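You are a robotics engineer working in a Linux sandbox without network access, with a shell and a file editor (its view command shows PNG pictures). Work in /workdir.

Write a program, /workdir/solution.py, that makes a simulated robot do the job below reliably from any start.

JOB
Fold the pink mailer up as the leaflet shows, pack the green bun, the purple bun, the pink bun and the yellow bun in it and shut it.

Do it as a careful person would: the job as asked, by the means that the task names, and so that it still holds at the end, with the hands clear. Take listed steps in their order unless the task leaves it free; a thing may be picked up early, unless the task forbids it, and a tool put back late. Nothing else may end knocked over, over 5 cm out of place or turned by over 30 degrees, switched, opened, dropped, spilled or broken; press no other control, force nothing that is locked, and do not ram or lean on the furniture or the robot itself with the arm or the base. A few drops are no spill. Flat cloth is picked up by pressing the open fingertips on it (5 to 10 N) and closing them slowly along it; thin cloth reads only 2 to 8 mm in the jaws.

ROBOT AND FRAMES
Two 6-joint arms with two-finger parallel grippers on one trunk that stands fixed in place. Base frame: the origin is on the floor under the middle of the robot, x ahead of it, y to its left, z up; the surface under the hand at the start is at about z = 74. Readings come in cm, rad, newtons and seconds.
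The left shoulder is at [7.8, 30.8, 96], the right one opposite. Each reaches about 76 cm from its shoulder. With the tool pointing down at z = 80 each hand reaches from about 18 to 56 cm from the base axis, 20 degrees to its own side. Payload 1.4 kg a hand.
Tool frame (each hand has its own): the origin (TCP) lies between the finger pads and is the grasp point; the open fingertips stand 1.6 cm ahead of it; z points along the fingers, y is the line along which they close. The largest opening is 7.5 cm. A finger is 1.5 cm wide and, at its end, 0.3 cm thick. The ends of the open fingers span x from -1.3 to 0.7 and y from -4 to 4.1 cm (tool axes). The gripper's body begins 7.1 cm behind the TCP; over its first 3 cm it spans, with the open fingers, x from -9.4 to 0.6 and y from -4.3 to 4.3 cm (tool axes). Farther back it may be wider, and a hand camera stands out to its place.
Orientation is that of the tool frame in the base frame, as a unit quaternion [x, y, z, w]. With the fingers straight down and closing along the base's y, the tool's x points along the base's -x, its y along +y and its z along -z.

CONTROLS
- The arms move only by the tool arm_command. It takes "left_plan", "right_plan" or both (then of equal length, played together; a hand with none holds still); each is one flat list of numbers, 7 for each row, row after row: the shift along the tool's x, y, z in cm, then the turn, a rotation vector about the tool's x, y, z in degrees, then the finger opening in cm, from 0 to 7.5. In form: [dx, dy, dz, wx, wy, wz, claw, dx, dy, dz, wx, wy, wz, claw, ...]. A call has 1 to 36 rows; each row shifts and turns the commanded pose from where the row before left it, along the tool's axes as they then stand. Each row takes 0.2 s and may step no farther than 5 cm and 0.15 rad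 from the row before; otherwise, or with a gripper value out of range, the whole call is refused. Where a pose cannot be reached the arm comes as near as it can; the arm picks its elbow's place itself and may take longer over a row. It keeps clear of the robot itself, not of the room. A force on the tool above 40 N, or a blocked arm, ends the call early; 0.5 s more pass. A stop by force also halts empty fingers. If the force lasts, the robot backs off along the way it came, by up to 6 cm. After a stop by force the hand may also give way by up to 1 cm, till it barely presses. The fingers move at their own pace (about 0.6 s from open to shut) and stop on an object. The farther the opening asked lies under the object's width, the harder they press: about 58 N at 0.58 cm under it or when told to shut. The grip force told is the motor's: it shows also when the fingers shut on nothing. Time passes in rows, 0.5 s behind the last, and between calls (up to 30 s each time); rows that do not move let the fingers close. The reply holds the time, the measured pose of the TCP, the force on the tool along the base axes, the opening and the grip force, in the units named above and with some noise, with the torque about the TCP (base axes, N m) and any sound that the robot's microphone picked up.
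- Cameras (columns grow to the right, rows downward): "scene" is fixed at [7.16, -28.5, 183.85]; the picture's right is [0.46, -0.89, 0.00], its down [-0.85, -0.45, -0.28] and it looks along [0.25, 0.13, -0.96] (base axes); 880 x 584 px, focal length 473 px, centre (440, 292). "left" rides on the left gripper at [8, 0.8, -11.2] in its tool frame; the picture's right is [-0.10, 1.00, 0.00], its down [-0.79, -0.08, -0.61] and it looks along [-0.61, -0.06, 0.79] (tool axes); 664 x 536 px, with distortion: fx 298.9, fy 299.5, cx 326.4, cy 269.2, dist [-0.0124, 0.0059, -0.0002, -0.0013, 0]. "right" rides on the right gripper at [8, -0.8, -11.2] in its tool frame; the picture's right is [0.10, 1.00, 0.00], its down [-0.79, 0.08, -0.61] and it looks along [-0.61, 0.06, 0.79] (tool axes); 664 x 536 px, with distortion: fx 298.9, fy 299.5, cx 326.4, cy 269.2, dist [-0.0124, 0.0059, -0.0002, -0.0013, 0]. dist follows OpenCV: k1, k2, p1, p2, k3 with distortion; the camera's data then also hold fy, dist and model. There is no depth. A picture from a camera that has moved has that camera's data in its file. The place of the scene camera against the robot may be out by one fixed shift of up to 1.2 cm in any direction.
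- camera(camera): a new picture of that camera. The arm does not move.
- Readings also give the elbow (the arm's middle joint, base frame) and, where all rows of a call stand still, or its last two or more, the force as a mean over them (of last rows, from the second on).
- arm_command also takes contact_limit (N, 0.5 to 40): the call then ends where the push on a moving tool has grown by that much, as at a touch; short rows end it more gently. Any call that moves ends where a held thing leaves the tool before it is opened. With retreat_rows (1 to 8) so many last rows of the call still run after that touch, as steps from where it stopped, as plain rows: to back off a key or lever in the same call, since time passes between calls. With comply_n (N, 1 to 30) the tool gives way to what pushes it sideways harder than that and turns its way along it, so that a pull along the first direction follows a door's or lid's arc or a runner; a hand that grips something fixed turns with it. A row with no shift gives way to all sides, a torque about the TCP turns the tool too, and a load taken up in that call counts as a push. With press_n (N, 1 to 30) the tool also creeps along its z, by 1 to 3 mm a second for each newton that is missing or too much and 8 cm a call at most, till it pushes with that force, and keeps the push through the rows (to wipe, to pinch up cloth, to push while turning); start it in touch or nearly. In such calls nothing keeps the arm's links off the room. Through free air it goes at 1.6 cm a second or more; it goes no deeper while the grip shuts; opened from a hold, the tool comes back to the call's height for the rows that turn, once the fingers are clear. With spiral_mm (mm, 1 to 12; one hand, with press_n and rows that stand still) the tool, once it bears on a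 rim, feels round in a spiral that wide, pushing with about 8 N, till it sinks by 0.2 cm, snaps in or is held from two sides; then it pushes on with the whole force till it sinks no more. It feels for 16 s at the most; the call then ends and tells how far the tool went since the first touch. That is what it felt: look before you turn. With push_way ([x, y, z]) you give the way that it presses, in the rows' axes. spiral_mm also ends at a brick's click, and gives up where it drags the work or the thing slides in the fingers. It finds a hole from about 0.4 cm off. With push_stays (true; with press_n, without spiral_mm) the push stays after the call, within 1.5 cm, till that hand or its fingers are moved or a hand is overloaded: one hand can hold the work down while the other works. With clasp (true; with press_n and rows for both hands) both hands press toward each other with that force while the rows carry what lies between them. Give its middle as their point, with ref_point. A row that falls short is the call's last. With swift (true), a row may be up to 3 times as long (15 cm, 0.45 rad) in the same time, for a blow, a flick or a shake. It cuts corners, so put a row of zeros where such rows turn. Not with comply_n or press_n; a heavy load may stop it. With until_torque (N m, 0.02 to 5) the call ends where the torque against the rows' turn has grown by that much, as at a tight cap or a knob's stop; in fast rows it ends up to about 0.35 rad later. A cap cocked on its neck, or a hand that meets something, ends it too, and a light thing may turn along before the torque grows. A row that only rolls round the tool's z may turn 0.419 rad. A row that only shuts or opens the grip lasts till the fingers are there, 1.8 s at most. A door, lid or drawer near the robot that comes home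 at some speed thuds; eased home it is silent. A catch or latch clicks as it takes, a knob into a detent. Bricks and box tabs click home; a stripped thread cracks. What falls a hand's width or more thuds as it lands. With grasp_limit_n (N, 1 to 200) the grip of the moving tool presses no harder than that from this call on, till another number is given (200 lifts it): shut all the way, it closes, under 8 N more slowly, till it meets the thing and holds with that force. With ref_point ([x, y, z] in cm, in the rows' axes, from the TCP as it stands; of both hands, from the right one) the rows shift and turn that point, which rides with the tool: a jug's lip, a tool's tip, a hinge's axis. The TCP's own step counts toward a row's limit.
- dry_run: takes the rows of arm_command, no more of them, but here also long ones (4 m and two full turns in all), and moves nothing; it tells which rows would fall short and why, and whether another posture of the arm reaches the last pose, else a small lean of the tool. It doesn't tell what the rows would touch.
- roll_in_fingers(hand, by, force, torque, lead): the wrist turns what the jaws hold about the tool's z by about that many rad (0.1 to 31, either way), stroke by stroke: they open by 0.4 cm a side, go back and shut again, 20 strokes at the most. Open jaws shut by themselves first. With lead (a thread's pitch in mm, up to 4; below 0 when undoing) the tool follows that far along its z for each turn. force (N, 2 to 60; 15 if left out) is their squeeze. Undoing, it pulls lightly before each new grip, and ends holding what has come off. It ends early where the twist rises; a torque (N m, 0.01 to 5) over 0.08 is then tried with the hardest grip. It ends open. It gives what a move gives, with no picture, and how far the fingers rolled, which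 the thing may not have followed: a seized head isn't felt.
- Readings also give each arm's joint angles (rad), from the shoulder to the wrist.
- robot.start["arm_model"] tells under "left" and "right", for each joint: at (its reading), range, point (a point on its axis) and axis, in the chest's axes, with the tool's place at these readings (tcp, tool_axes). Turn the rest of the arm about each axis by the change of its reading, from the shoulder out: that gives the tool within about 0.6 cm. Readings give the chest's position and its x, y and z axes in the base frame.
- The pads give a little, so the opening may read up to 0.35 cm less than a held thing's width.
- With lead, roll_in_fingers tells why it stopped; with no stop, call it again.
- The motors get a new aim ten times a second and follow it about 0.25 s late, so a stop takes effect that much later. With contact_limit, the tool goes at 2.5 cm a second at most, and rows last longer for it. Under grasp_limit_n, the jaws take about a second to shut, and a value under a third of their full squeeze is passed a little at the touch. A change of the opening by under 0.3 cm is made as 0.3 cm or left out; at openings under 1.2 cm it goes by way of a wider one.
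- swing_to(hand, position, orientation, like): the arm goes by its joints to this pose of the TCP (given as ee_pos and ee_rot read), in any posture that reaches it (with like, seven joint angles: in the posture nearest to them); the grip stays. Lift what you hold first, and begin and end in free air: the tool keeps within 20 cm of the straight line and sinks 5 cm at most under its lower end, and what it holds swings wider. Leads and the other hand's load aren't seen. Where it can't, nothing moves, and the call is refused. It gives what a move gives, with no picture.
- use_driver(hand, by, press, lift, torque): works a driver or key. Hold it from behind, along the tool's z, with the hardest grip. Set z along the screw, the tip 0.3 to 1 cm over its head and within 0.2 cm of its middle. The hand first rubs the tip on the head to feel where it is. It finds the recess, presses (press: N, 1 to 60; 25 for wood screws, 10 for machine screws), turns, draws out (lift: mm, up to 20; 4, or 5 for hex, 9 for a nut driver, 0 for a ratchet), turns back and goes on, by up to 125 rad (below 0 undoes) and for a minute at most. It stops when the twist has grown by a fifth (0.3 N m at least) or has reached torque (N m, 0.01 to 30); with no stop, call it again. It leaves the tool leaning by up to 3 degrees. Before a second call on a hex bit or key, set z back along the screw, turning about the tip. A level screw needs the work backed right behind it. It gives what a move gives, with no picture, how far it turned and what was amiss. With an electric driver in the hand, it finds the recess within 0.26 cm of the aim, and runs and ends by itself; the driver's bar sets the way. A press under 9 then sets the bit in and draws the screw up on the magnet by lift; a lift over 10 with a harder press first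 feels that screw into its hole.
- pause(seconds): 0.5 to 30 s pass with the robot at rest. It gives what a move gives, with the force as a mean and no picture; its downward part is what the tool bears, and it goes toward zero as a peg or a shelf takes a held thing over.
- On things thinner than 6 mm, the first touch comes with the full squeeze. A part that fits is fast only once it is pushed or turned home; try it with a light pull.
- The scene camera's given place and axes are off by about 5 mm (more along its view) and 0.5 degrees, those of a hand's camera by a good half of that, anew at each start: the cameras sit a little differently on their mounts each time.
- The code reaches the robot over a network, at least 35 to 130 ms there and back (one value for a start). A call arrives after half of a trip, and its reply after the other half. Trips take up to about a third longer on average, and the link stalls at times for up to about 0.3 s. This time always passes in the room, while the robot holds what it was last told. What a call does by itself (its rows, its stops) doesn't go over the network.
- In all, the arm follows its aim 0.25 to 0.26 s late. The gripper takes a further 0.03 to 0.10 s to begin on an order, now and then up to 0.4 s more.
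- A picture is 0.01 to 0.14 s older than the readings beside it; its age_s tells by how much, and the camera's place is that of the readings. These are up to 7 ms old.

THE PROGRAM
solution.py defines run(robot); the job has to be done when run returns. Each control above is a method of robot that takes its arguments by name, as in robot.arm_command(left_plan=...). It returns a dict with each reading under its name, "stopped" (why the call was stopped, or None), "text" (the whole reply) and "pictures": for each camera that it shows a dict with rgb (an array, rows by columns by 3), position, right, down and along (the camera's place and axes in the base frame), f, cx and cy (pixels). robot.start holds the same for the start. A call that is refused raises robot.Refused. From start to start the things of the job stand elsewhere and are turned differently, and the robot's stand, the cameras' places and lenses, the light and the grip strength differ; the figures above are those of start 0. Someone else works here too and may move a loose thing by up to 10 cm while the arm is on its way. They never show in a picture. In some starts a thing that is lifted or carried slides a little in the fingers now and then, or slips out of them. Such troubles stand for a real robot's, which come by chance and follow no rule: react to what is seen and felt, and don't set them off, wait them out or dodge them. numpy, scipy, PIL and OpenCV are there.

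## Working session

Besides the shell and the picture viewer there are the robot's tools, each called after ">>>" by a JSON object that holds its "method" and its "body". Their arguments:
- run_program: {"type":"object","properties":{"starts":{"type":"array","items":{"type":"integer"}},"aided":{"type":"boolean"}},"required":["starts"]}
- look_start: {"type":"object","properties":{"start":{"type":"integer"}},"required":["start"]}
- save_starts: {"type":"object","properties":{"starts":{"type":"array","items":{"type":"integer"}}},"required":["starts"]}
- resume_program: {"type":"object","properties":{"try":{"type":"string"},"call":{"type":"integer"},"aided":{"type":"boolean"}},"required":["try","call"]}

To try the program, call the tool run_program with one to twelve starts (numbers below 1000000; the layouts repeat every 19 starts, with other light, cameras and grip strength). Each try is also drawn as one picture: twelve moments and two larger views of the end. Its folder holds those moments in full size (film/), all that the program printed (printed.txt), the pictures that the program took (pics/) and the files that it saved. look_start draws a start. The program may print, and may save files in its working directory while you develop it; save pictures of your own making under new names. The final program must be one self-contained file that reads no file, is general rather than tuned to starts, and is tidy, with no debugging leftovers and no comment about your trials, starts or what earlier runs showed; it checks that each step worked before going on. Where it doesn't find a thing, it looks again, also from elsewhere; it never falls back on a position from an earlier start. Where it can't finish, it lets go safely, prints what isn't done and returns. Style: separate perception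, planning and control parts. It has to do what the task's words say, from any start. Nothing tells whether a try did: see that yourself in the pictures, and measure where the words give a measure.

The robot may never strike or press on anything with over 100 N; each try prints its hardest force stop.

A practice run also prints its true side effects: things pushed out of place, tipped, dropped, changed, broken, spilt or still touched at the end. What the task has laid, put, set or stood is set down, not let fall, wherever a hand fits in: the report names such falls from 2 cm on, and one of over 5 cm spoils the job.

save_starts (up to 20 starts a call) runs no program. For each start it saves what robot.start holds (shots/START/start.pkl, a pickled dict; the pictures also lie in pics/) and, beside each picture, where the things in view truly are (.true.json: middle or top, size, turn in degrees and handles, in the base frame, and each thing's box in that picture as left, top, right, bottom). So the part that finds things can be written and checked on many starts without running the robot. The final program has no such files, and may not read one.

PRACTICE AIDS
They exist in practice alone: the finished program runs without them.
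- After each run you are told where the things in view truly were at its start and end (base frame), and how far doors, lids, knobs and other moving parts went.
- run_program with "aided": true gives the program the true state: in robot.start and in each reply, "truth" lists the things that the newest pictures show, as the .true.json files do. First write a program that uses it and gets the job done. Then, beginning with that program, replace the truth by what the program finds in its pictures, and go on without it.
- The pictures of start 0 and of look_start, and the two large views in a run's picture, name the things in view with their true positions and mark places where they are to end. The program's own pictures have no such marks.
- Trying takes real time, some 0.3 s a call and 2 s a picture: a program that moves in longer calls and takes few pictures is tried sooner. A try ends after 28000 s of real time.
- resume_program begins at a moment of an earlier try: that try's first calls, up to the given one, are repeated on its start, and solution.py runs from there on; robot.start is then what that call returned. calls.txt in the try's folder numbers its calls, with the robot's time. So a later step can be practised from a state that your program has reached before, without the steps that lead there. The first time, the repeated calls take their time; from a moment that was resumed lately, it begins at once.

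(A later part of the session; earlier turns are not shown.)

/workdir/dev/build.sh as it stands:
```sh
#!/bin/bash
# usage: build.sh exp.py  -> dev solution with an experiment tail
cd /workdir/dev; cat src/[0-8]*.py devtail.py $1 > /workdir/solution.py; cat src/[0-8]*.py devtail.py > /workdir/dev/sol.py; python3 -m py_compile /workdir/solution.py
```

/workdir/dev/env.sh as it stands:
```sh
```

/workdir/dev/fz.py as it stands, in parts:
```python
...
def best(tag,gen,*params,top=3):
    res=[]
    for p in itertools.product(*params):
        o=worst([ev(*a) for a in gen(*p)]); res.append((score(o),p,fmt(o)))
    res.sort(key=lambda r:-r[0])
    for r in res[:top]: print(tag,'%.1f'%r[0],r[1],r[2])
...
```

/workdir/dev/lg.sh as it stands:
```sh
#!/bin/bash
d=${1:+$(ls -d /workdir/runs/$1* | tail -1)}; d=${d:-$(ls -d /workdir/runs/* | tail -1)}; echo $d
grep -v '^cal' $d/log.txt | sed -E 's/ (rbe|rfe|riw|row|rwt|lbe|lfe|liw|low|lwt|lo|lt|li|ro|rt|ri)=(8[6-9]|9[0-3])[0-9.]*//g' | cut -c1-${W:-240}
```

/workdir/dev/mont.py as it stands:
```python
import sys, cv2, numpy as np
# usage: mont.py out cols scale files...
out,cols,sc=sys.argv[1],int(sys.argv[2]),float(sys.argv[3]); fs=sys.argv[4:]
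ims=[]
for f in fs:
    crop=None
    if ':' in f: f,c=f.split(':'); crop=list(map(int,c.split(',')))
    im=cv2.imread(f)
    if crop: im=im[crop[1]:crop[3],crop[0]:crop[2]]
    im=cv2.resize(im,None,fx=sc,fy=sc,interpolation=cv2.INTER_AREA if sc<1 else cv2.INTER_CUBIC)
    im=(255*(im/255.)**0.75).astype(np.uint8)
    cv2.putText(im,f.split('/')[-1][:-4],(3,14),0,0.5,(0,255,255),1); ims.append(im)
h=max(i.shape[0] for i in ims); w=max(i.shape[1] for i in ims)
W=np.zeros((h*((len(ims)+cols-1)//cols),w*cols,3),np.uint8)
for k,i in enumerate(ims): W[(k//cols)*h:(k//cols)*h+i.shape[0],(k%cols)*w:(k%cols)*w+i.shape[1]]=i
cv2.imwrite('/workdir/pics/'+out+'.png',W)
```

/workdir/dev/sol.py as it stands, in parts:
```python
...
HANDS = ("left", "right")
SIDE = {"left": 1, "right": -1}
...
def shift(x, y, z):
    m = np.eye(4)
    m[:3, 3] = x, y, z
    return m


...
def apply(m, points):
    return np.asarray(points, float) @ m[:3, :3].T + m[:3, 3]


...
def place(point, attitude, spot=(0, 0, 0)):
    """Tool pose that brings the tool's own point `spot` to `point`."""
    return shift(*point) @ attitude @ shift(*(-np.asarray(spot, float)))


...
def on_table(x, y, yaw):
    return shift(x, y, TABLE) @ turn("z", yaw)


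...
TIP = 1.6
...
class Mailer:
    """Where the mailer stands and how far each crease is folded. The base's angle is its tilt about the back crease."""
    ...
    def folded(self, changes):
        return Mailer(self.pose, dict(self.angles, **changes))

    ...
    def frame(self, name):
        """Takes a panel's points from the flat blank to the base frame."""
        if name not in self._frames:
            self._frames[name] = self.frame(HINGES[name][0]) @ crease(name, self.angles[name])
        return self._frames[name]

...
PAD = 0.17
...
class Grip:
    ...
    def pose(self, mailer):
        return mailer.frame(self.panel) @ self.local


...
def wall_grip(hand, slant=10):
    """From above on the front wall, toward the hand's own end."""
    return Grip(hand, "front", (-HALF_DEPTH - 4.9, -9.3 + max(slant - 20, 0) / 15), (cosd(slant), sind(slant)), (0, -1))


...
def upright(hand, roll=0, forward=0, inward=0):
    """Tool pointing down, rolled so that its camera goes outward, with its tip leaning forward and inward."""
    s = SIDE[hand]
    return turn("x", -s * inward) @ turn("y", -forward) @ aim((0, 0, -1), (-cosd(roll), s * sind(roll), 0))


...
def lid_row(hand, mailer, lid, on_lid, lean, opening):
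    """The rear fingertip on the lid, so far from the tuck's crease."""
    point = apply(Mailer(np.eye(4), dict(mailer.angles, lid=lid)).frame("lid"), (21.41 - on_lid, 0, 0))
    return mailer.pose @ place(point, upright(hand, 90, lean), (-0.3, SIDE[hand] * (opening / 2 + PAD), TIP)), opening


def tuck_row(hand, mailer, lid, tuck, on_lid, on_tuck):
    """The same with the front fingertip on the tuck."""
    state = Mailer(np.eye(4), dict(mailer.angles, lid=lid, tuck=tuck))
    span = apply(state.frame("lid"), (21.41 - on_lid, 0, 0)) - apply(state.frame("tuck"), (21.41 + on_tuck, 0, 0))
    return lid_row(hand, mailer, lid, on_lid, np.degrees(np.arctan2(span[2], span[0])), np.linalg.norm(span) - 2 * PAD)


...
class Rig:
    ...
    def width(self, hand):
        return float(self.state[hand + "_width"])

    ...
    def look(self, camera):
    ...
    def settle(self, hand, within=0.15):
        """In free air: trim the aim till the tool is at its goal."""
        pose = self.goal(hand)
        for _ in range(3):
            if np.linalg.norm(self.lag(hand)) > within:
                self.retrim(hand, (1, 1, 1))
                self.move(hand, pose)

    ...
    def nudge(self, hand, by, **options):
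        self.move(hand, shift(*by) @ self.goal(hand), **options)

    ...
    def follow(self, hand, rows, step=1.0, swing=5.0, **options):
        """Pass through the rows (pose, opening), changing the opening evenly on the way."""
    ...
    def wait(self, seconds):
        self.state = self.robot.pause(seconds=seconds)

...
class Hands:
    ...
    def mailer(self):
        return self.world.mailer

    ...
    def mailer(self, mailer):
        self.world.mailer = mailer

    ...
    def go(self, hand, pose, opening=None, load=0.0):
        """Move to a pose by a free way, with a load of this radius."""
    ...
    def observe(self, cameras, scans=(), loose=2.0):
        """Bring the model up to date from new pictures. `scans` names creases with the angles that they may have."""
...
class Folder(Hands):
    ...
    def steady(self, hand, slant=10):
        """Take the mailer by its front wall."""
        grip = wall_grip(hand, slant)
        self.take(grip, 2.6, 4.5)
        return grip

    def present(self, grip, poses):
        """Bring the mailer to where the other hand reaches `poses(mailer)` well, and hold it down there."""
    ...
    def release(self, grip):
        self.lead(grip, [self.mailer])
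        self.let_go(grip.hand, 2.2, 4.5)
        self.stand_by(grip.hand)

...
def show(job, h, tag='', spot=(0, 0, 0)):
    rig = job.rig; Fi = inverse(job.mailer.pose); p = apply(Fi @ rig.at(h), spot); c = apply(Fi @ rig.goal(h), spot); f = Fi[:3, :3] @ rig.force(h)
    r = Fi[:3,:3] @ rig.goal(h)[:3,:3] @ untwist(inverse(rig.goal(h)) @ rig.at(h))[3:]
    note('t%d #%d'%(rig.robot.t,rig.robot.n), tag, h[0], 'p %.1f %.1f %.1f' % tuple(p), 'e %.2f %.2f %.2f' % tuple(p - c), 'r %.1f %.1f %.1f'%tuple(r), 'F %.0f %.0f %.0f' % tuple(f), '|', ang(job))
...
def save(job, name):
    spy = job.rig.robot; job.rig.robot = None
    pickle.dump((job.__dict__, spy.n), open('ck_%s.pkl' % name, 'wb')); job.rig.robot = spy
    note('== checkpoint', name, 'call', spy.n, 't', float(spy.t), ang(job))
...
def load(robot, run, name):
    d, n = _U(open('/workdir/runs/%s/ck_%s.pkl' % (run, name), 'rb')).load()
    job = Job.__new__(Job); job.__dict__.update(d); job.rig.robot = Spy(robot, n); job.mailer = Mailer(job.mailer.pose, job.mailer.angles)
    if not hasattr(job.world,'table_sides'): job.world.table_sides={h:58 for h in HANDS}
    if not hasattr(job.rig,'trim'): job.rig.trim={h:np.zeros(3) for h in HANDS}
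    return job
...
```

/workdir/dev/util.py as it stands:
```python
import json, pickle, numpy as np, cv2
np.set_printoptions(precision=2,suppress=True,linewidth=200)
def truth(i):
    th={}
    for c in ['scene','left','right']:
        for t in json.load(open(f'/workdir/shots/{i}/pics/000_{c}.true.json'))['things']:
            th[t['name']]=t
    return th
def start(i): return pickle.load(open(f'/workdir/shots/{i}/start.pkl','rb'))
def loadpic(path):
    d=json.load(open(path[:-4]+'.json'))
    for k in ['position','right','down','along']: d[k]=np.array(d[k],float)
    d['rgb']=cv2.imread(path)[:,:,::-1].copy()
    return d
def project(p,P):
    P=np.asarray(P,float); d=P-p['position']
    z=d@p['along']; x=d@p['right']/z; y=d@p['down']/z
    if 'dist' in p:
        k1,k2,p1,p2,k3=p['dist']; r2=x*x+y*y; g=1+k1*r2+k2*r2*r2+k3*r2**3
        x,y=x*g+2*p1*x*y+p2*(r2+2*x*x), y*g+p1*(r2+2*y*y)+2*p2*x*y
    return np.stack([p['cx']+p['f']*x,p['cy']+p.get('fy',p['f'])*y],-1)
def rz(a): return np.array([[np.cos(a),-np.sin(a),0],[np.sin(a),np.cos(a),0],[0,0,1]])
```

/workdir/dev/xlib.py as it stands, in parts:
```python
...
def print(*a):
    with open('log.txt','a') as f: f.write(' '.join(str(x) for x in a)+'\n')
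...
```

```bash
cd /workdir; W=200 dev/lg.sh 054; ls runs/054_start10 runs/054_start10/pics runs/054_start10/film; cat dev/fake.py dev/fz.py; cat /tmp/f3.py
```

```text
/workdir/runs/054_start10
t656 #421 see lrs 34.36 2.77 -6.2 moved [-0.04  0.04  0.05] share 0.64/757 f=93 b=89 t=51 | (36.0 2.6 -6) fw=89.1 rlw=1.2 tf=47.4
[(10, -0.8723119234163361), (30, 0.16610015715183302), (45, 0.795521418223573)]
t660 #423 see r 34.68 3.00 -7.3 moved [ 0.29  0.26 -1.14] share 0.45/87 f=88 b=89 t=49 | (36.0 2.6 -6) bw=89.0 fw=89.1 l=-1.6 rlw=1.2 tf=47.4
t664 #426 pinch 0.27 r p -5.1 -7.6 5.2 e 0.18 0.08 0.14 r -0.1 0.4 0.3 F -1 -1 0 | (36.1 2.5 -7) bw=89.2 fw=89.3 l=-1.4 rlw=1.2 tf=47.4
t665 #427 led w 0.27 r p -5.2 -7.5 5.2 e 0.14 0.15 0.15 r -0.1 0.8 0.4 F 1 -0 -1 | (36.1 2.5 -7) bw=89.2 fw=89.3 l=-1.4 rlw=1.2 tf=47.4
stand [34.68  3.   -7.29] [31.68  5.    4.71] 1.16
t667 #428 led w 0.27 r p -5.0 -7.7 5.3 e 0.32 -0.10 0.12 r -0.3 0.7 -1.0 F -1 -1 -1 | (33.6 4.1 4) bw=89.2 fw=89.3 l=-1.4 rlw=1.2 tf=47.4
t668 #429 led w 0.27 r p -4.9 -7.4 5.1 e 0.42 0.22 0.52 r 0.4 1.1 -0.4 F -2 -6 12 | (33.7 4.5 4) bw=89.2 fw=89.4 l=-1.4 rlw=1.2 tf=47.4
t671 #431 see l 32.27 4.47 3.8 moved [ 0.54 -0.57 -0.87] share 0.70/130 f=88 b=90 t=48 | (33.7 4.5 4) bw=89.3 fw=89.4 rlw=1.2
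t676 #432 ear pushed l p 4.5 11.8 12.3 e 2.50 2.59 -0.54 r 5.8 -3.8 8.1 F 3 19 4 | (34.1 4.0 1) fw=89.8 llw=63.5
t678 #436 ear insisted l p 4.4 11.6 12.4 e 3.46 3.44 -0.55 r 7.3 -5.0 11.3 F 4 17 2 | (34.2 3.9 0 tilt1) fw=90.9 llw=68.9
t687 #439 see l 31.37 5.34 7.6 moved [-0.84  0.93  3.72] share 0.48/157 f=89 b=93 l=3 t=49 lw=34 rw=-3 | (32.6 5.2 8) bw=91.1 fw=89.7 llw=38.7 l=2.2 rlw=1.1
best pose left 1 1.49
stand [36  0  5] [33.  6. -7.] 1.50
t692 #441 led w 0.27 r p -5.2 -7.2 5.4 e -0.02 0.39 0.22 r 0.4 0.9 1.7 F -1 0 1 | (33.9 6.1 -4 tilt1) bw=90.9 fw=90.5 l=2.0 rlw=1.1 tf=47.4
t693 #442 led w 0.27 r p -5.4 -7.2 5.4 e -0.17 0.45 0.29 r 0.4 0.9 1.7 F -0 -0 -0 | (33.9 6.1 -5 tilt1) bw=90.8 fw=90.5 l=2.0 rlw=1.1 tf=47.4
best pose right 0 1.50
t699 #447 see lrs 32.35 6.35 -4.5 moved [-0.69  0.27  2.47] share 0.61/726 f=94 b=91 t=50 lw=38 | (33.9 6.1 -4) llw=38.6 l=2.0 rlw=1.1 tf=47.4
[(10, -1.4981395751536777), (30, -1.1084345772356752), (45, 0.750875561371533)]
t703 #449 see l 32.49 6.32 -4.4 moved [ 0.14 -0.02  0.17] share 0.51/104 f=92 b=89 l=3 t=50 lw=33 | (33.9 6.1 -4) bw=90.8 fw=90.5 llw=38.6 l=2.0 rlw=1.1 tf=47.4
t706 #451 pinch 0.24 l p -5.1 7.5 4.8 e -0.13 -0.10 -0.24 r -1.0 -0.2 -0.5 F -1 0 1 | (33.9 6.1 -5) bw=90.7 fw=91.2 llw=38.6 l=1.7 tf=47.4
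t707 #452 led w 0.24 l p -5.4 7.6 4.9 e -0.13 -0.03 -0.24 r -1.1 0.3 -0.3 F -0 -1 3 | (33.8 6.2 -5 tilt1) bw=90.7 fw=89.5 llw=38.6 l=1.7 tf=47.4
stand [32.49 -6.32  4.35] [ 38.49 -14.32  -1.65] 1.35
t709 #453 led w 0.24 l p -5.6 7.5 5.0 e -0.34 -0.10 -0.24 r -0.8 0.9 0.0 F -2 -1 -1 | (39.4 14.0 1) bw=90.7 fw=89.2 llw=38.6 l=1.7 tf=47.4
t710 #454 led w 0.24 l p -5.6 7.4 4.8 e -0.32 -0.26 0.21 r -1.8 1.4 0.2 F -3 1 11 | (39.5 13.9 1) bw=90.7 fw=89.7 llw=38.6 l=1.7 tf=47.4
t713 #456 see r 38.14 14.21 1.5 moved [-0.35 -0.1  -0.12] share 0.61/113 f=88 b=91 t=48 lw=34 | (39.5 13.9 1) bw=90.7 fw=89.7 llw=38.6 rlw=1.1
t718 #457 ear pushed r p 0.7 -9.8 12.2 e -0.74 -0.59 -0.37 r -1.3 1.5 0.6 F -2 -2 0 | (39.5 13.9 1) fw=89.6 rlw=134.1
t719 #460 ear insisted r p 1.4 -9.2 12.6 e -0.62 -0.49 -0.10 r -0.9 1.2 0.7 F -0 -0 -1 | (39.5 13.9 2) fw=89.6 rlw=142.8
t728 #463 see r 38.13 14.06 1.7 moved [-0.01 -0.15  0.17] share 0.63/172 f=90 b=89 t=48 lw=37 rw=83 | (39.5 13.9 2) bw=89.6 fw=89.6 llw=38.6 rlw=82.8
best pose right 0 1.50
stand [36  0  5] [33.  6. -7.] 1.50
t735 #465 led w 0.24 l p -5.2 7.8 5.3 e -0.04 0.13 0.06 r -1.1 0.1 -0.1 F -0 1 1 | (34.6 -5.7 7 tilt1) bw=89.7 fw=90.0 llw=38.6 tf=47.3
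t736 #466 led w 0.24 l p -5.2 7.6 5.2 e -0.08 -0.04 0.13 r -1.1 0.1 -0.2 F 0 2 0 | (34.6 -5.9 7 tilt1) bw=89.7 fw=90.0 llw=38.6 tf=47.3
best pose left 0 1.50
t741 #471 see lrs 33.13 -5.73 6.8 moved [ 0.16  0.25 -0.19] share 0.62/615 f=91 b=89 t=53 lw=39 rw=82 | (34.6 -5.9 7) bw=89.7 fw=90.0 llw=38.5 rlw=82.7 tf=47.3
== checkpoint ready call 471 t 741.70 (34.6 -5.9 7) bw=89.7 fw=90.0 llw=38.5 rlw=82.7 tf=47.3
t744 #473 see r 33.45 -5.52 6.7 moved [ 0.35  0.17 -0.12] share 0.60/95 f=87 b=90 t=51 lw=39 rw=82 | (34.6 -5.9 7) bw=89.7 fw=90.0 llw=38.5 rlw=82.7 tf=47.3
t746 #475 behind w 7.5 r p 2.0 -0.4 15.6 e -0.34 -0.11 0.09 r 0.1 1.0 0.3 F -1 0 0 | (34.6 -5.9 7) bw=89.7 fw=90.0 llw=38.5 rlw=82.7 tf=47.3
t748 #477 lid 18 w 7.5 r p -1.3 -0.5 15.5 e 0.03 -0.23 0.09 r -0.4 -0.5 0.4 F 2 1 1 | (33.0 -6.2 7) bw=91.0 fw=90.0 llw=38.5 l=4.1 rlw=82.7 tf=47.3
t749 #479 lid 30 w 7.5 r p -2.7 -0.6 14.9 e 0.15 -0.26 0.14 r -0.4 -0.9 0.3 F 1 1 1 | (31.7 -6.4 7) bw=91.2 fw=90.0 llw=38.5 l=4.4 rlw=82.7 tf=47.3
t750 #481 lid 42 w 7.5 r p -3.9 -0.5 14.2 e 0.21 -0.16 0.32 r -0.3 -1.0 0.6 F 2 0 1 | (30.4 -6.5 6) bw=91.2 fw=90.0 llw=38.5 l=4.1 rlw=82.7 tf=47.3
t751 #483 lid 55 w 7.5 r p -4.8 -0.5 13.1 e 0.35 -0.20 0.44 r -0.1 -1.7 0.7 F 1 -1 3 | (29.5 -6.6 3) bw=91.2 fw=90.0 llw=38.5 l=5.5 rlw=82.6 tf=52.6
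t753 #485 touch w 5.0 r p -3.5 -0.4 13.1 e 0.09 -0.09 0.11 r 0.3 -0.7 0.1 F -1 -3 4 | (28.0 -6.4 1 tilt1) bw=90.0 fw=90.0 llw=38.4 l=-4.1 rlw=82.6 tf=60.4
t754 #487 53 70 w 4.8 r p -3.8 -0.3 12.7 e -0.34 -0.01 0.15 r 0.4 0.5 -1.1 F -0 1 7 | (28.0 -6.4 1) bw=89.9 fw=90.0 llw=38.4 l=1.0 rlw=82.6 tf=65.3
t756 #489 51 95 w 4.5 r p -3.5 -0.1 12.2 e -0.36 0.19 0.06 r 1.2 0.9 -0.2 F 1 -1 2 | (28.7 -6.4 5) bw=90.9 fw=90.0 llw=38.4 l=6.9 rlw=82.6 tf=71.6
t757 #491 50 116 w 4.5 r p -3.0 -0.2 12.0 e -0.19 0.13 0.14 r 1.1 0.2 -0.1 F 0 2 2 | (28.8 -6.5 5) bw=91.2 fw=90.0 llw=38.4 l=9.9 rlw=82.6 tf=83.1
t758 #493 57 118 w 4.5 r p -3.1 -0.1 11.7 e 0.37 0.15 0.96 r 0.9 -2.0 -0.4 F -1 -0 8 | (28.6 -6.4 4) bw=91.2 fw=90.0 llw=38.4 l=13.9 rlw=82.6 tf=90.4
t759 #495 64 116 w 4.4 r p -3.1 -0.1 11.6 e 0.87 0.16 1.85 r 0.8 -4.4 -1.0 F -3 1 13 | (28.6 -6.3 4) bw=91.2 fw=90.0 llw=38.4 l=17.4 rlw=82.6 tf=95.1
t762 #497 open w 5.5 r p -4.9 -0.2 10.8 e 0.02 0.09 0.32 r 0.6 -1.0 -0.4 F -1 -1 3 | (28.5 -6.3 4) bw=91.2 fw=90.0 llw=38.4 l=12.2 rlw=82.6 tf=77.0
t763 #499 lid 75 w 5.5 r p -4.8 -0.3 10.1 e 0.46 0.03 0.47 r 0.4 -2.0 0.0 F -1 -0 6 | (28.5 -6.3 4) bw=91.2 fw=90.0 llw=38.4 l=11.2 rlw=82.6 tf=83.3
t764 #501 lid 85 w 5.5 r p -4.7 -0.4 9.3 e 0.79 -0.06 0.98 r -0.5 -3.0 0.2 F -2 2 16 | (28.5 -6.3 4) bw=91.2 fw=90.0 llw=38.4 l=12.4 rlw=82.6 tf=89.9
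t765 #503 lid 90 w 5.5 r p -4.6 -0.5 9.0 e 0.92 -0.19 1.36 r -0.9 -3.6 0.1 F -5 1 26 | (28.5 -6.3 4 tilt1) bw=90.4 fw=90.0 l=15.0 rlw=82.6 tf=90.1
t766 #505 lid 93 w 5.5 r p -4.6 -0.6 8.8 e 0.92 -0.33 1.51 r -1.2 -3.8 0.1 F -4 1 26 | (28.6 -6.3 4 tilt2) bw=90.2 fw=90.0 l=16.8 rlw=82.6 tf=90.1
best pose right 0 1.50
t798 #512 see lrs 27.09 -12.23 -7.5 moved [ -7.1   -5.92 -14.21] share 0.30/660 f=92 b=92 l=83 t=88 lw=39 rw=82 | (28.5 -12.6 -8) bw=89.3 fw=90.0 llw=38.2 l=3.9 rlw=82.4 tf=41.7
Traceback (most recent call last):
  File "solution.py", line 2027, in run
    try: f(robot)
         ~^^^^^^^
  File "solution.py", line 2087, in run
    rig.wait(8); rig.nudge(h,(0,0,6),holding=False); job.mailer=m.folded({'lid':90,'tuck':90}); job.stand_by(h); rig.wait(20); job.observe([*HANDS,'scene']); show(job,h,'end')
                                                                                                                               ~~~~~~~~~~~^^^^^^^^^^^^^^^^^^
  File "solution.py", line 1616, in observe
    raise Setback("the mailer was not made out")
solmod.Setback: the mailer was not made out

runs/054_start10:
calls.txt
ck_ready.pkl
film
film.png
fit_421_left.jpg
fit_421_right.jpg
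fit_421_scene.jpg
fit_423_right.jpg
fit_431_left.jpg
fit_439_left.jpg
fit_447_left.jpg
fit_447_right.jpg
fit_447_scene.jpg
fit_449_left.jpg
fit_456_right.jpg
fit_463_right.jpg
fit_471_left.jpg
fit_471_right.jpg
fit_471_scene.jpg
fit_473_right.jpg
fit_512_left.jpg
fit_512_right.jpg
fit_512_scene.jpg
log.txt
obs_421.pkl
obs_423.pkl
obs_431.pkl
obs_439.pkl
obs_447.pkl
obs_449.pkl
obs_456.pkl
obs_463.pkl
obs_471.pkl
obs_473.pkl
obs_512.pkl
pics
printed.txt
solution.py

runs/054_start10/film:
00_474s.png
01_500s.png
02_555s.png
03_585s.png
04_616s.png
05_656s.png
06_657s.png
07_700s.png
08_737s.png
09_742s.png
10_799s.png
11_799s.png

runs/054_start10/pics:
485_scene.json
485_scene.png
486_left.json
486_left.png
487_right.json
487_right.png
488_scene.json
488_scene.png
490_right.json
490_right.png
498_left.json
498_left.png
503_left.json
503_left.png
506_left.json
506_left.png
513_left.json
513_left.png
514_right.json
514_right.png
515_scene.json
515_scene.png
517_left.json
517_left.png
524_right.json
524_right.png
528_right.json
528_right.png
531_right.json
531_right.png
538_left.json
538_left.png
539_right.json
539_right.png
540_scene.json
540_scene.png
542_right.json
542_right.png
544_left.json
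544_left.png
546_left.json
546_left.png
548_left.json
548_left.png
550_left.json
550_left.png
552_left.json
552_left.png
554_left.json
554_left.png
556_left.json
556_left.png
558_left.json
558_left.png
560_left.json
560_left.png
562_left.json
562_left.png
564_left.json
564_left.png
566_left.json
566_left.png
568_left.json
568_left.png
570_left.json
570_left.png
572_left.json
572_left.png
574_left.json
574_left.png
580_left.json
580_left.png
581_right.json
581_right.png
582_scene.json
582_scene.png
"""Ideal kinematic stand-in for the robot: finds planning failures without the simulator."""
import sys, pickle, types, traceback
import sol
from sol import *
import util
LAY=pickle.load(open('/workdir/dev/layouts.pkl','rb'))
LOG=[]
def fnote(*a): LOG.append(' '.join('%.2f'%x if isinstance(x,float) else str(x) for x in a))
sol.note=fnote; sol.show=lambda *a,**k:None; sol.save=lambda job,name:fnote('==',name,'t %.0f'%job.rig.robot.t); sol.report=lambda *a:None
class Fake:
    Refused=RuntimeError
    def __init__(s,i):
        s.start=util.start(i%19); s.st=dict(s.start); s.t=0; s.n=0; s.pose={}
        for h in HANDS:
            p=shift(*s.st[h+'_ee_pos']); p[:3,:3]=Rotation.from_quat(s.st[h+'_ee_rot']).as_matrix(); s.pose[h]=p
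    def arm_command(s,**k):
        for h in HANDS:
            if h+'_plan' not in k: continue
            R=np.reshape(k[h+'_plan'],(-1,7)); worst=99
            for r in R:
                if np.linalg.norm(r[:3])>5 or (np.linalg.norm(r[3:6])>8.59) or not 0<=r[6]<=7.5: fnote('!! bad row',r)
                s.pose[h]=s.pose[h]@twist(r); worst=min(worst,joint_margin(arm_joints(h,s.pose[h])))
            if worst<2: fnote('!! joint margin',h,worst,[f.name for f in traceback.extract_stack()[-7:-2]])
            s.st[h+'_ee_pos']=s.pose[h][:3,3]; s.st[h+'_ee_rot']=Rotation.from_matrix(s.pose[h][:3,:3]).as_quat(); s.st[h+'_width']=max(R[-1,6],0.2)
        s.t+=0.2*len(R)+0.6; s.n+=1; s.st['stopped']=None; s.st['text']=''; return dict(s.st)
    def pause(s,seconds): s.t+=seconds; return dict(s.st)
def make(i,buns=True):
    job=Job(Fake(i)); box,leaf,edge=LAY[i%19]
    for c in job.rig.cal.values(): c.x[:]=0
    job.mailer=Mailer(box if np.ndim(box)==2 else on_table(*box)); job.world.leaflet=leaflet_dots(leaf); job.world.table_edge=edge
    if buns:
        for n,t in util.truth(i%19).items():
            if n.endswith(' bun') and 'goal' not in n: job.world.buns[n.split()[0]]=on_table(t['centre'][0],t['centre'][1],t['yaw'])
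    job.rig.play({h: job.rig.rows(h, parked(h), 7.5, step=4) for h in HANDS})
    return job
def fobserve(self,cameras,scans=(),**k):
    for n,a in scans:
        if n.endswith('back ear') and max(a)<40: self.mailer=self.mailer.folded({n:13})
    self.rig.robot.pics=getattr(self.rig.robot,'pics',0)+len(cameras)
Hands.observe=fobserve
Rig.look=lambda s,c:None
Rig.touch_down=lambda s,h,p:(s.move(h,p),0.0)[1]
def attempt(i,f,buns=False,verbose=False):
    LOG.clear(); t=time.time(); job=make(i,buns)
    try: f(job); res='ok'
    except Exception as e: res='FAIL '+repr(e)+' '+' '.join(x.name for x in traceback.extract_tb(e.__traceback__)[2:]); 
    low=[l for l in LOG if l.startswith(('!!','no way')) or (l.startswith(('stand','best pose')) and float(l.split()[-1])<0.3)]
    print(i,res,'t %.0f calls %d cpu %.0f'%(job.rig.robot.t,job.rig.robot.n,time.time()-t))
    for l in (LOG if verbose else low): print('    ',l[:230])
    return job
import sys; sys.path.insert(0,'/workdir/dev')
from sol import *
import itertools
LAY=pickle.load(open('/workdir/dev/layouts.pkl','rb'))
CAL={h:Calibration(h,np.eye(4)) for h in HANDS}
for c in CAL.values(): c.x[:]=0
NEAR=leaflet_dots(on_table(57,2,0))
def face(m,name,pt,ang,flip):
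    z=np.array([cosd(ang),sind(ang),0]); return m.frame(name)@place((pt[0],pt[1],0.15),aim(z,np.cross((0,0,flip),z)))
def ear_grasp(m,side,wall,psi,R=9.4,Y=15.7):
    s=SIDE[side]; e=1 if wall=='back' else -1
    z=np.array([-e*sind(psi),-s*cosd(psi),0]); return m.frame(side+' '+wall+' ear')@place((e*R,s*Y,0.15),aim(z,(-e,0,0)))
def ev(h,m,pose,w=0.0,other=None,leaf=NEAR,held=True):
    q=CAL[h].joints_for(pose)
    if q is None: return {'j':-9,'jn':0}
    d=m.dots()
    if held: d=d[(apply(inverse(pose),d)[:,2]<-0.5)]
    ob=None if other is None or CAL[OTHER[h]].joints_for(other[0]) is None else whole_arm_balls(CAL[OTHER[h]].frames(CAL[OTHER[h]].joints_for(other[0])),other[1])
    g=Room(CAL[h],np.vstack([d,leaf]),ob).gaps(q,w); mj=np.degrees(np.minimum(q-JOINT_LOW,JOINT_HIGH-q))
    g['j']=mj.min()/10; g['jn']=mj.argmin()+1
    md=m.dots(); g['cardplate']=PLATE.distance(md).min(); L=apply(inverse(on_table(57,2,0)@turn('y',LEAFLET_LEAN)),md); g['cardleaf']=(-L[:,0]).min() if leaf is NEAR else 9
    return g
def worst(es):
    o={}
    for e in es:
        for k,v in e.items():
            if k!='jn' and v<o.get(k,99):
                o[k]=v
                if k=='j': o['jn']=e['jn']
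    return o
def score(o): return min(v+(0.5 if k=='hand' else 0) for k,v in o.items() if k!='jn')
def fmt(o): return ' '.join('%s %.1f'%(k+(str(o['jn']) if k=='j' else ''),v) for k,v in o.items() if k!='jn' and v<2.9)
def best(tag,gen,*params,top=3):
    res=[]
    for p in itertools.product(*params):
        o=worst([ev(*a) for a in gen(*p)]); res.append((score(o),p,fmt(o)))
    res.sort(key=lambda r:-r[0])
    for r in res[:top]: print(tag,'%.1f'%r[0],r[1],r[2])
def tipped(pose,a):
    h=shift(5.15,0,0); return pose@h@turn('y',a)@inverse(h)
from fz import *
TRAY={'front':89,'back':89}
for s in HANDS: TRAY.update({s+' front ear':90,s+' back ear':90,s+' outer':90,s+' top':90,s+' inner':90})
def gen(x,y,yaw,lean):
    m=Mailer(on_table(x,y,yaw),TRAY); h='left'; o=[]
    for Y in (8.15,2.0):
        for up in (0,7.5): o.append((h,m,shift(0,0,up)@bun_place(h,m,Y)@bun_grip(h,0,lean),0.0))
    return o
for lean in (-10,0,10,20,30):
    best('pack',gen,(28,31,34),(-12,-6,0),(0,10,20,30,40),(lean,),top=3)
print()
for yaw in (0,10,20,25,30): best('pack',gen,(28,31,34),(-12,-6,0),(yaw,),(0,10,20,30),top=1)
print('hold+tuck')
W=dict(TRAY,**{'left wing':84,'right wing':84})
def gen2(x,y,yaw,Y,slant,ts):
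    m=Mailer(on_table(x,y,yaw),W); g=Grip('right',"front",(-HALF_DEPTH-4.9,-Y),(cosd(slant),sind(slant)),(0,-1)); t=tuck_grip('left',ts); o=[]
    for a in (0,45,85):
        s=m.folded({'tuck':a}); o+=[('right',s,g.pose(s),0.0),('left',s,t.pose(s),0.0,(g.pose(s),0.0))]
    s=m.folded({'tuck':48}); o+=[('right',s,g.pose(s)@shift(0,0,-4.5),2.5)]
    return o
best('ht',gen2,(34,38,42),(-10,0,10),(-20,-10,0,10),(7.5,9.3),(10,30,45),(60,),top=6)
```

View /workdir/start0/pics/000_scene.png

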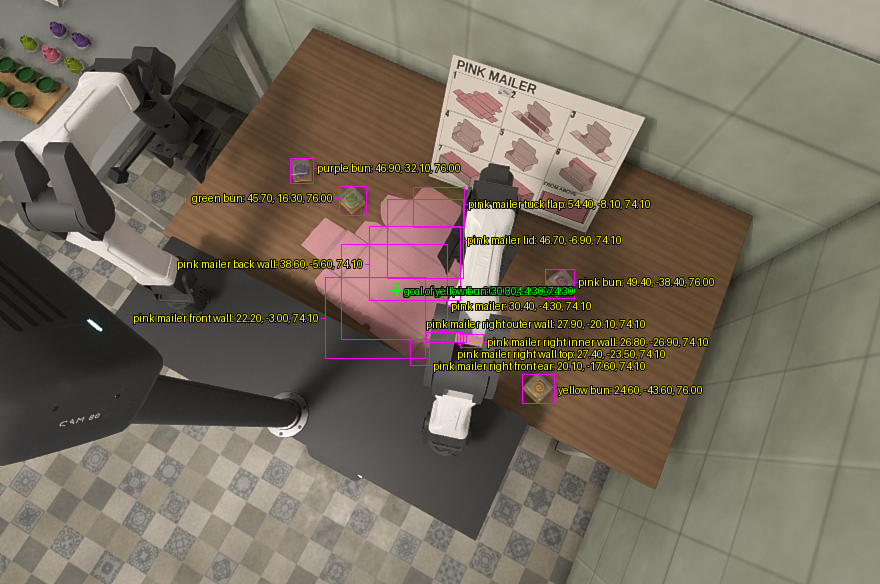

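```bash
cd /workdir/dev; . env.sh; P=../runs/054_start10/pics; python3 mont.py m 3 0.8 $P/498_left.png $P/503_left.png $P/506_left.png $P/528_right.png $P/538_left.png $P/539_right.png
```

```text
(no output)
```

View /workdir/pics/m.png

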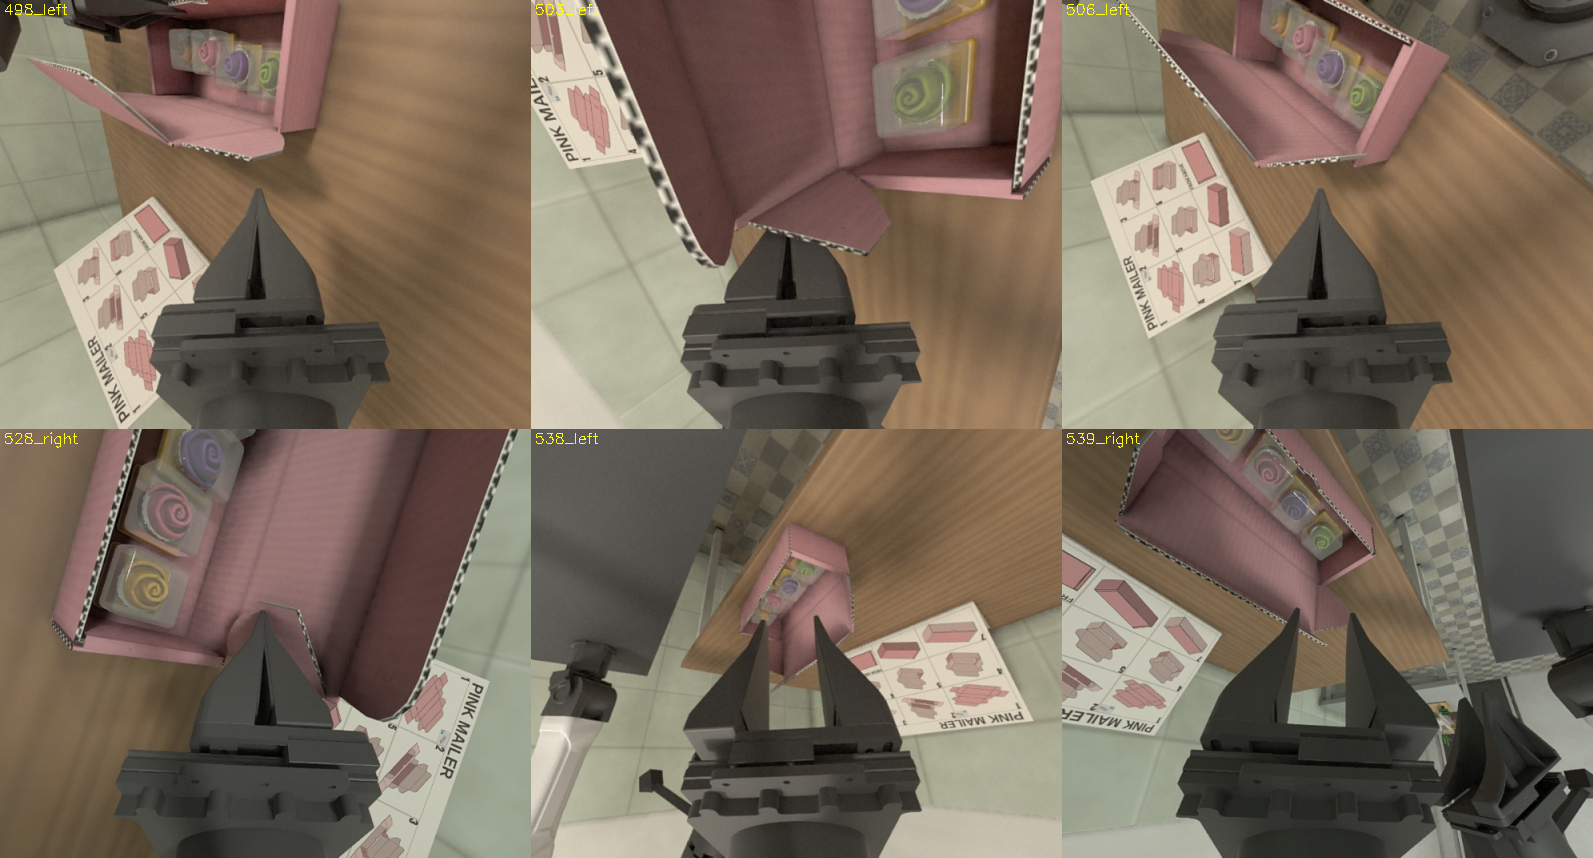

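```bash
cd /workdir/dev; . env.sh; cat > /tmp/f4.py <<'EOF'
from fz import *
TRAY={'front':89,'back':89,'left wing':85,'right wing':85}
for s in HANDS: TRAY.update({s+' front ear':90,s+' back ear':90,s+' outer':90,s+' top':90,s+' inner':90})
def tuck_tip_row(hand,mailer,lid,tuck,on_tuck,lean,opening):
    p=apply(Mailer(np.eye(4),dict(mailer.angles,lid=lid,tuck=tuck)).frame('tuck'),(21.41+on_tuck,0,0))
    return mailer.pose@place(p,upright(hand,90,lean),(-0.3,-SIDE[hand]*(opening/2+PAD),TIP)),opening
m=Mailer(on_table(32,0,0),TRAY)
for l,t in ((12,85),(12,125),(62,125)):
    p,w=tuck_row('right',m,l,t,3.4,3.7); print(l,t,p[:3,2],p[:3,0],p[:3,1],w)
def gen(x,y,yaw):
    m=Mailer(on_table(x,y,yaw),TRAY); h='right'; o=[]
    p,w=tuck_tip_row(h,m,0,35,3.7,-33,6.0); o.append((h,m.folded({'tuck':45}),p@shift(0,0,-3),w))
    for l,t in ((12,85),(12,125),(40,125),(64,125)):
        p,w=tuck_row(h,m,l,t,3.4,3.7); o.append((h,m.folded({'lid':l,'tuck':t}),p@shift(0,0,0),w+0.5))
    return [(a,b.folded({'lid':90,'tuck':90}),c,d) for a,b,c,d in o]
best('st',gen,(26,29,32,35,38),(-16,-8,0,8),(-40,-30,-20,-10,0,10,20,30),top=14)
for p in [(32,0,0),(32,-8,0),(35,-8,-10),(35,0,-10)]: best('x',gen,*[[v] for v in p])
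EOF
python3 /tmp/f4.py; W=200 ./lg.sh 048 | tail -30
```

```text
12 85 [-0.56  0.   -0.83] [-0. -1.  0.] [-0.83  0.    0.56] 5.101122235903441
12 125 [-0.21  0.   -0.98] [-0. -1.  0.] [-0.98  0.    0.21] 3.214493164345522
62 125 [ 0.61  0.   -0.79] [-0. -1. -0.] [-0.79  0.   -0.61] 3.2144931643455186
st -0.7 (29, -8, -40) stand 2.3 j4 -0.7 cardplate 0.5
st -0.8 (29, 0, -40) stand 2.3 j4 -0.8 cardplate 0.5
st -0.9 (29, -16, -40) stand 2.5 j4 -0.9 cardplate 0.5
st -1.2 (26, -16, -30) stand -1.1 j4 -1.0 cardplate -1.2
st -1.2 (26, -8, -30) stand -1.1 j4 -0.9 cardplate -1.2
st -1.2 (26, 0, -30) stand -1.1 j4 -1.2 cardplate -1.2
st -1.4 (32, -8, -40) j4 -1.4
st -1.5 (26, -16, -40) stand 0.0 j4 -0.5 cardplate -1.5
st -1.5 (26, -8, -40) stand 0.0 j4 -0.2 cardplate -1.5
st -1.5 (26, 0, -40) stand 0.0 j4 -0.1 cardplate -1.5
st -1.5 (29, -16, -30) stand 1.5 j4 -1.5 cardplate 1.8
st -1.5 (32, -16, -40) j4 -1.5
st -1.6 (29, -8, -30) stand 1.5 j4 -1.6 cardplate 1.8
st -1.9 (26, -8, -20) stand -1.9 j4 -1.6 cardplate 0.4
x -9.0 (32, 0, 0) j0 -9.0 stand 1.6
x -9.0 (32, -8, 0) j0 -9.0 stand 2.0
x -9.0 (35, -8, -10) j0 -9.0
x -9.0 (35, 0, -10) j0 -9.0 stand 2.5
t623 #367 53 70 w 7.5 r p -1.4 -0.6 13.2 e 1.69 -0.27 0.43 r -0.4 -4.9 0.4 F 1 -1 16 | (28.6 -9.7 16 tilt8) bw=90.5 fw=89.4 llw=85.8 l=2.0 rlw=80.1 tf=60.2
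t625 #369 51 95 w 7.2 r p -1.6 -0.4 12.9 e 1.20 -0.11 0.51 r -0.2 -4.0 0.2 F 1 -0 11 | (28.5 -9.7 15 tilt5) bw=90.5 fw=89.4 llw=85.8 l=2.0 rlw=80.1 tf=66.1
t626 #371 50 116 w 7.2 r p -1.7 -0.4 12.5 e 0.81 -0.15 0.44 r -0.3 -3.0 0.2 F -1 -1 8 | (28.4 -9.7 15 tilt1) bw=90.5 fw=89.4 llw=85.8 l=2.0 tf=75.2
t628 #373 57 118 w 7.1 r p -2.1 -0.4 12.1 e 0.98 -0.10 1.08 r 0.2 -4.1 0.1 F -2 -0 11 | (28.4 -9.7 15) bw=90.5 fw=89.4 llw=85.8 l=6.5 tf=79.3
  !! call 374 ['stopped in row 2 (right hand): the held thing left the tool; the commanded pose is now the measured one']
Traceback (most recent call last):
  File "solution.py", line 1784, in run
    try: f(robot)
         ~^^^^^^^
  File "solution.py", line 1834, in run
    for lid,tuck in ((53,70),(51,95),(50,116),(57,118),(64,116)): step('%d %d'%(lid,tuck),[tuck_row(h,m,lid,tuck,2.4,3.5)])
                                                                  ~~~~^^^^^^^^^^^^^^^^^^^^^^^^^^^^^^^^^^^^^^^^^^^^^^^^^^^^^
  File "solution.py", line 1827, in step
    rig.follow(h,rows); rig.look('left'); show(job,h,tag+' w %.1f'%rig.width(h))
    ~~~~~~~~~~^^^^^^^^
  File "solution.py", line 1323, in follow
    self.play({hand: fine}, holding=False, **options)
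    ~~~~~~~~~^^^^^^^^^^^^^^^^^^^^^^^^^^^^^^^^^^^^^^^^
  File "solution.py", line 1288, in play
    self.state = self.robot.arm_command(**call, **options)
                 ~~~~~~~~~~~~~~~~~~~~~~^^^^^^^^^^^^^^^^^^^
  File "solution.py", line 1753, in call
    r = f(**kw); s.n += 1; s.see(r)
Refused: row 1 steps farther than a row can; nothing moved
```

```bash
cd /workdir/dev; . env.sh; cat > /tmp/f4.py <<'EOF'
from fz import *
TRAY={'front':89,'back':89,'left wing':85,'right wing':85}
for s in HANDS: TRAY.update({s+' front ear':90,s+' back ear':90,s+' outer':90,s+' top':90,s+' inner':90})
def tuck_tip_row(hand,mailer,lid,tuck,on_tuck,lean,opening):
    p=apply(Mailer(np.eye(4),dict(mailer.angles,lid=lid,tuck=tuck)).frame('tuck'),(21.41+on_tuck,0,0))
    return mailer.pose@place(p,upright(hand,90,lean),(-0.3,-SIDE[hand]*(opening/2+PAD),TIP)),opening
m=Mailer(on_table(32,0,0),TRAY)
def gen(x,y,yaw,B):
    m=Mailer(on_table(x,y,yaw),TRAY); h='right'; o=[]
    p,w=tuck_tip_row(h,m,0,35,3.7,0,6.0); o.append((h,m.folded({'tuck':45}),p@shift(0,0,-2),w))
    p,w=tuck_tip_row(h,m,15,70,3.7,-B,6.0); o.append((h,m.folded({'tuck':45}),p,w))
    for l,t in ((40,125),(64,125)):
        p,w=tuck_row(h,m,l,t,3.4,3.7); o.append((h,m.folded({'lid':l,'tuck':t}),p@shift(0,0,0),w+0.5))
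    return [(a,b.folded({'lid':90,'tuck':90}),c,d) for a,b,c,d in o]
for B in (5,12,18,25,33):
    best('st',gen,(28,31,34,37),(-16,-8,0),(-70,-55,-40,-30,-20,-10,0,10),(B,),top=4)
    best('   small yaw',gen,(28,31,34,37),(-16,-8,0),(-20,-10,0,10),(B,),top=1)
def gen2(x,y,yaw,sl):
    m=Mailer(on_table(x,y,yaw),dict(TRAY,tuck=47)); g=wall_grip('right',sl); return [('right',m,g.pose(m),0.0),('right',m,g.pose(m)@shift(0,0,-4.5),2.2)]
for yaw in (-70,-55,-40,-20): best('hold',gen2,(28,31,34),(-16,-8,0),(yaw,),(30,45),top=2)
EOF
python3 /tmp/f4.py; W=200 ./lg.sh 048 | grep -n "checkpoint"
```

```text
st 1.2 (31, -16, -55, 5) j4 1.3 cardplate 1.2
st 1.2 (31, -16, -40, 5) j4 1.2 cardplate 2.5
st 1.2 (34, -16, -70, 5) j4 1.2
st 1.1 (31, -16, -30, 5) j4 1.1
   small yaw 1.1 (31, -16, -20, 5) stand 2.7 j4 1.1
st 1.2 (31, -16, -55, 12) j4 1.3 cardplate 1.2
st 1.2 (31, -16, -40, 12) j4 1.2 cardplate 2.5
st 1.2 (34, -16, -70, 12) j4 1.2
st 1.1 (31, -16, -30, 12) j4 1.1
   small yaw 1.1 (31, -16, -20, 12) stand 2.7 j4 1.1
st 1.2 (31, -16, -55, 18) j4 1.3 cardplate 1.2
st 1.2 (31, -16, -40, 18) j4 1.2 cardplate 2.5
st 1.2 (34, -16, -70, 18) j4 1.2
st 1.1 (31, -16, -30, 18) j4 1.1
   small yaw 1.1 (31, -16, -20, 18) stand 2.7 j4 1.1
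st 1.2 (31, -16, -55, 25) j4 1.3 cardplate 1.2
st 1.2 (31, -16, -40, 25) j4 1.2 cardplate 2.5
st 1.2 (34, -16, -70, 25) j4 1.2
st 1.0 (34, -16, -55, 25) j4 1.0
   small yaw 0.5 (31, -16, -20, 25) stand 2.7 j4 0.5
st 1.2 (31, -16, -55, 33) j4 1.3 cardplate 1.2
st 1.2 (34, -16, -70, 33) j4 1.2
st 1.0 (34, -16, -55, 33) j4 1.0
st 1.0 (31, -8, -55, 33) j4 1.0 cardplate 1.2
   small yaw 0.1 (28, -8, -20, 33) stand 0.1 j4 0.2 cardplate 2.4
hold -4.2 (28, 0, -70, 30) stand -4.2 hand 0.8 cardplate -1.5
hold -4.2 (28, -8, -70, 30) stand -4.2 hand 0.8 j3 2.8 cardplate -1.5
hold -4.2 (31, -16, -55, 30) stand -4.2 hand 0.8 j3 0.7 cardplate 1.2
hold -4.2 (31, 0, -55, 30) stand -4.2 hand 0.8 cardplate 1.2
hold -3.3 (34, -8, -40, 30) stand -3.3 hand 0.8 j3 2.0
hold -3.3 (34, 0, -40, 30) stand -3.3 hand 0.8
hold 1.3 (34, -8, -20, 30) stand 1.4 hand 0.8 arm 1.3 j3 2.1
hold 1.3 (34, 0, -20, 30) stand 1.4 hand 0.8 arm 2.4
35:== checkpoint ready call 355 t 612.10 (33.3 -8.3 17) llw=85.8 rlw=80.1 tf=45.5
```

```bash
cd /workdir/dev; . env.sh; cat > x1.py <<'EOF'
def tuck_tip_row(hand,mailer,lid,tuck,on_tuck,lean,opening):
    p=apply(Mailer(np.eye(4),dict(mailer.angles,lid=lid,tuck=tuck)).frame('tuck'),(21.41+on_tuck,0,0))
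    return mailer.pose@place(p,upright(hand,90,lean),(-0.3,-SIDE[hand]*(opening/2+PAD),TIP)),opening
@guarded
def run(robot):
    job=load(robot,'048_start10','ready'); rig=job.rig; w=job.world; w.buns={}
    job.observe([*HANDS,'scene'])
    h='right'
    g=job.steady('left',45)
    job.present(g,lambda m:[tuck_tip_row(h,m,0,35,3.8,-5,6.5)[0]@shift(0,0,-2),tuck_row(h,m,25,85,3.3,3.7)[0],tuck_row(h,m,64,122,3.3,3.7)[0]])
    job.release(g); job.observe([*HANDS,'scene'])
    save(job,'ready')
    m=job.mailer
    def step(tag,rows):
        rig.follow(h,rows,step=0.7); rig.look('left'); show(job,h,tag+' w %.1f f %.1f'%(rig.width(h),rig.state[h+'_grasp_force']))
    first=tuck_tip_row(h,m,0,35,3.8,-5,6.5)
    job.go(h,shift(0,0,2)@first[0],6.5); job.observe([h,'left']); m=job.mailer; rig.settle(h)
    for l,t,b in ((0,42,-5),(5,52,-10),(12,63,-15),(20,75,-18)): step('%d %d'%(l,t),[tuck_tip_row(h,m,l,t,3.8,b,6.5)])
    for l,t in ((25,85),(27,98),(28,110),(30,124),(40,124),(50,124),(58,124),(64,122)): step('%d %d'%(l,t),[tuck_row(h,m,l,t,3.3,3.7)])
    step('open',[lid_row(h,m,67,3.3,8,6.5)])
    for a in (75,85,90,93): step('lid %d'%a,[lid_row(h,m,a,3.3,0,7.0)])
    rig.wait(8); rig.nudge(h,(0,0,6),holding=False); job.mailer=m.folded({'lid':90,'tuck':90}); rig.look('left'); show(job,h,'off'); rig.wait(20); rig.look('left'); show(job,h,'end')
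EOF
./build.sh x1.py
```

```text
(no output)
```

>>> {"method": "resume_program", "body": {"try": "048_start10", "call": 355, "aided": true}}

```text
start 10: the program ran to its end; ended at 613 s after 3 calls; force stops 0; side effects: none; picture: runs/055_start10/film.png
truly, at the start (base frame, cm): pink mailer middle [41.0, 1.7, 74.1], turned -106.0 degrees; green bun middle [75.7, 27.8, 76.0], turned 62.0 degrees; pink mailer inside top [41.4, 1.6, 74.3], turned -106.0 degrees; purple bun middle [49.6, 37.4, 76.0], turned -148.0 degrees; pink bun middle [64.3, -37.5, 76.0], turned -14.0 degrees; yellow bun middle [57.8, -24.8, 76.0], turned -115.0 degrees; pink mailer right front ear middle [29.1, -10.2, 74.1], turned to -0.0 degrees (shut 90.0, open 0.0); pink mailer right outer wall middle [36.6, -13.7, 74.1], turned to -0.0 degrees (shut 90.0, open 0.0); pink mailer right wall top middle [35.6, -17.0, 74.1], turned to -0.0 degrees (shut 90.0, open 0.0); pink mailer right inner wall middle [34.7, -20.3, 74.1], turned to -0.0 degrees (shut 90.0, open 0.0); pink mailer front wall middle [33.1, 4.0, 74.1], turned to 0.0 degrees (shut 90.0, open 0.0); pink mailer left front ear middle [37.3, 18.1, 74.1], turned to -0.0 degrees (shut 90.0, open 0.0); pink mailer right back ear middle [44.8, -14.7, 74.1], turned to 0.0 degrees (shut 90.0, open 0.0); pink mailer left outer wall middle [45.5, 17.1, 74.1], turned to -0.0 degrees (shut 90.0, open 0.0); pink mailer back wall middle [49.0, -0.6, 74.1], turned to -0.0 degrees (shut 90.0, open 0.0); pink mailer left wall top middle [46.4, 20.4, 74.1], turned to -0.0 degrees (shut 90.0, open 0.0)
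truly, at the end (base frame, cm): pink mailer middle [33.3, -8.3, 74.1], turned -73.0 degrees; green bun middle [75.7, 27.8, 76.0], turned 62.0 degrees; pink mailer inside top [33.7, -8.2, 74.3], turned -73.0 degrees; purple bun middle [49.6, 37.4, 76.0], turned -148.0 degrees; pink bun middle [64.3, -37.5, 76.0], turned -14.0 degrees; yellow bun middle [57.8, -24.8, 76.0], turned -115.0 degrees; pink mailer left lid wing middle [32.6, 3.9, 85.4], turned to 85.8 degrees (shut 90.0, open 0.0); pink mailer tuck flap middle [36.4, -7.4, 92.4], turned to 45.5 degrees (shut 90.0, open 0.0); pink mailer right lid wing middle [39.7, -19.0, 85.5], turned to 80.1 degrees (shut 90.0, open 0.0); pink mailer left wall top middle [29.6, 3.6, 80.4], turned to 90.5 degrees (shut 90.0, open 0.0); pink mailer right wall top middle [37.0, -20.3, 80.5], turned to 89.4 degrees (shut 90.0, open 0.0); pink mailer right front ear middle [34.2, -21.2, 77.2], turned to 89.4 degrees (shut 90.0, open 0.0); pink mailer left outer wall middle [29.5, 3.9, 77.3], turned to 89.6 degrees (shut 90.0, open 0.0); pink mailer left inner wall middle [29.7, 3.3, 77.4], turned to 88.9 degrees (shut 90.0, open 0.0); pink mailer right inner wall middle [36.9, -19.9, 77.4], turned to 89.9 degrees (shut 90.0, open 0.0); pink mailer lid middle [38.3, -6.8, 85.4], turned to -0.4 degrees (shut 90.0, open 0.0)
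truly, parts that move: pink mailer right front ear turns from 90 (shut) to 0 (open) degrees: -0 at the start, -0 to 89.5 on the way, 89.4 at the end; pink mailer right outer wall turns from 90 (shut) to 0 (open) degrees: -0 at the start, -0 to 89.6 on the way, 89.6 at the end; pink mailer right wall top turns from 90 (shut) to 0 (open) degrees: -0 at the start, -0 to 90 on the way, 89.4 at the end; pink mailer right inner wall turns from 90 (shut) to 0 (open) degrees: -0 at the start, -0 to 89.9 on the way, 89.9 at the end; pink mailer front wall turns from 90 (shut) to 0 (open) degrees: 0 at the start, 0 to 91 on the way, 89.1 at the end; pink mailer left front ear turns from 90 (shut) to 0 (open) degrees: -0 at the start, -0 to -0 on the way, -0 at the end; pink mailer right back ear turns from 90 (shut) to 0 (open) degrees: 0 at the start, 0 to 89.5 on the way, 89.4 at the end; pink mailer left outer wall turns from 90 (shut) to 0 (open) degrees: -0 at the start, -0 to 89.6 on the way, 89.6 at the end
```

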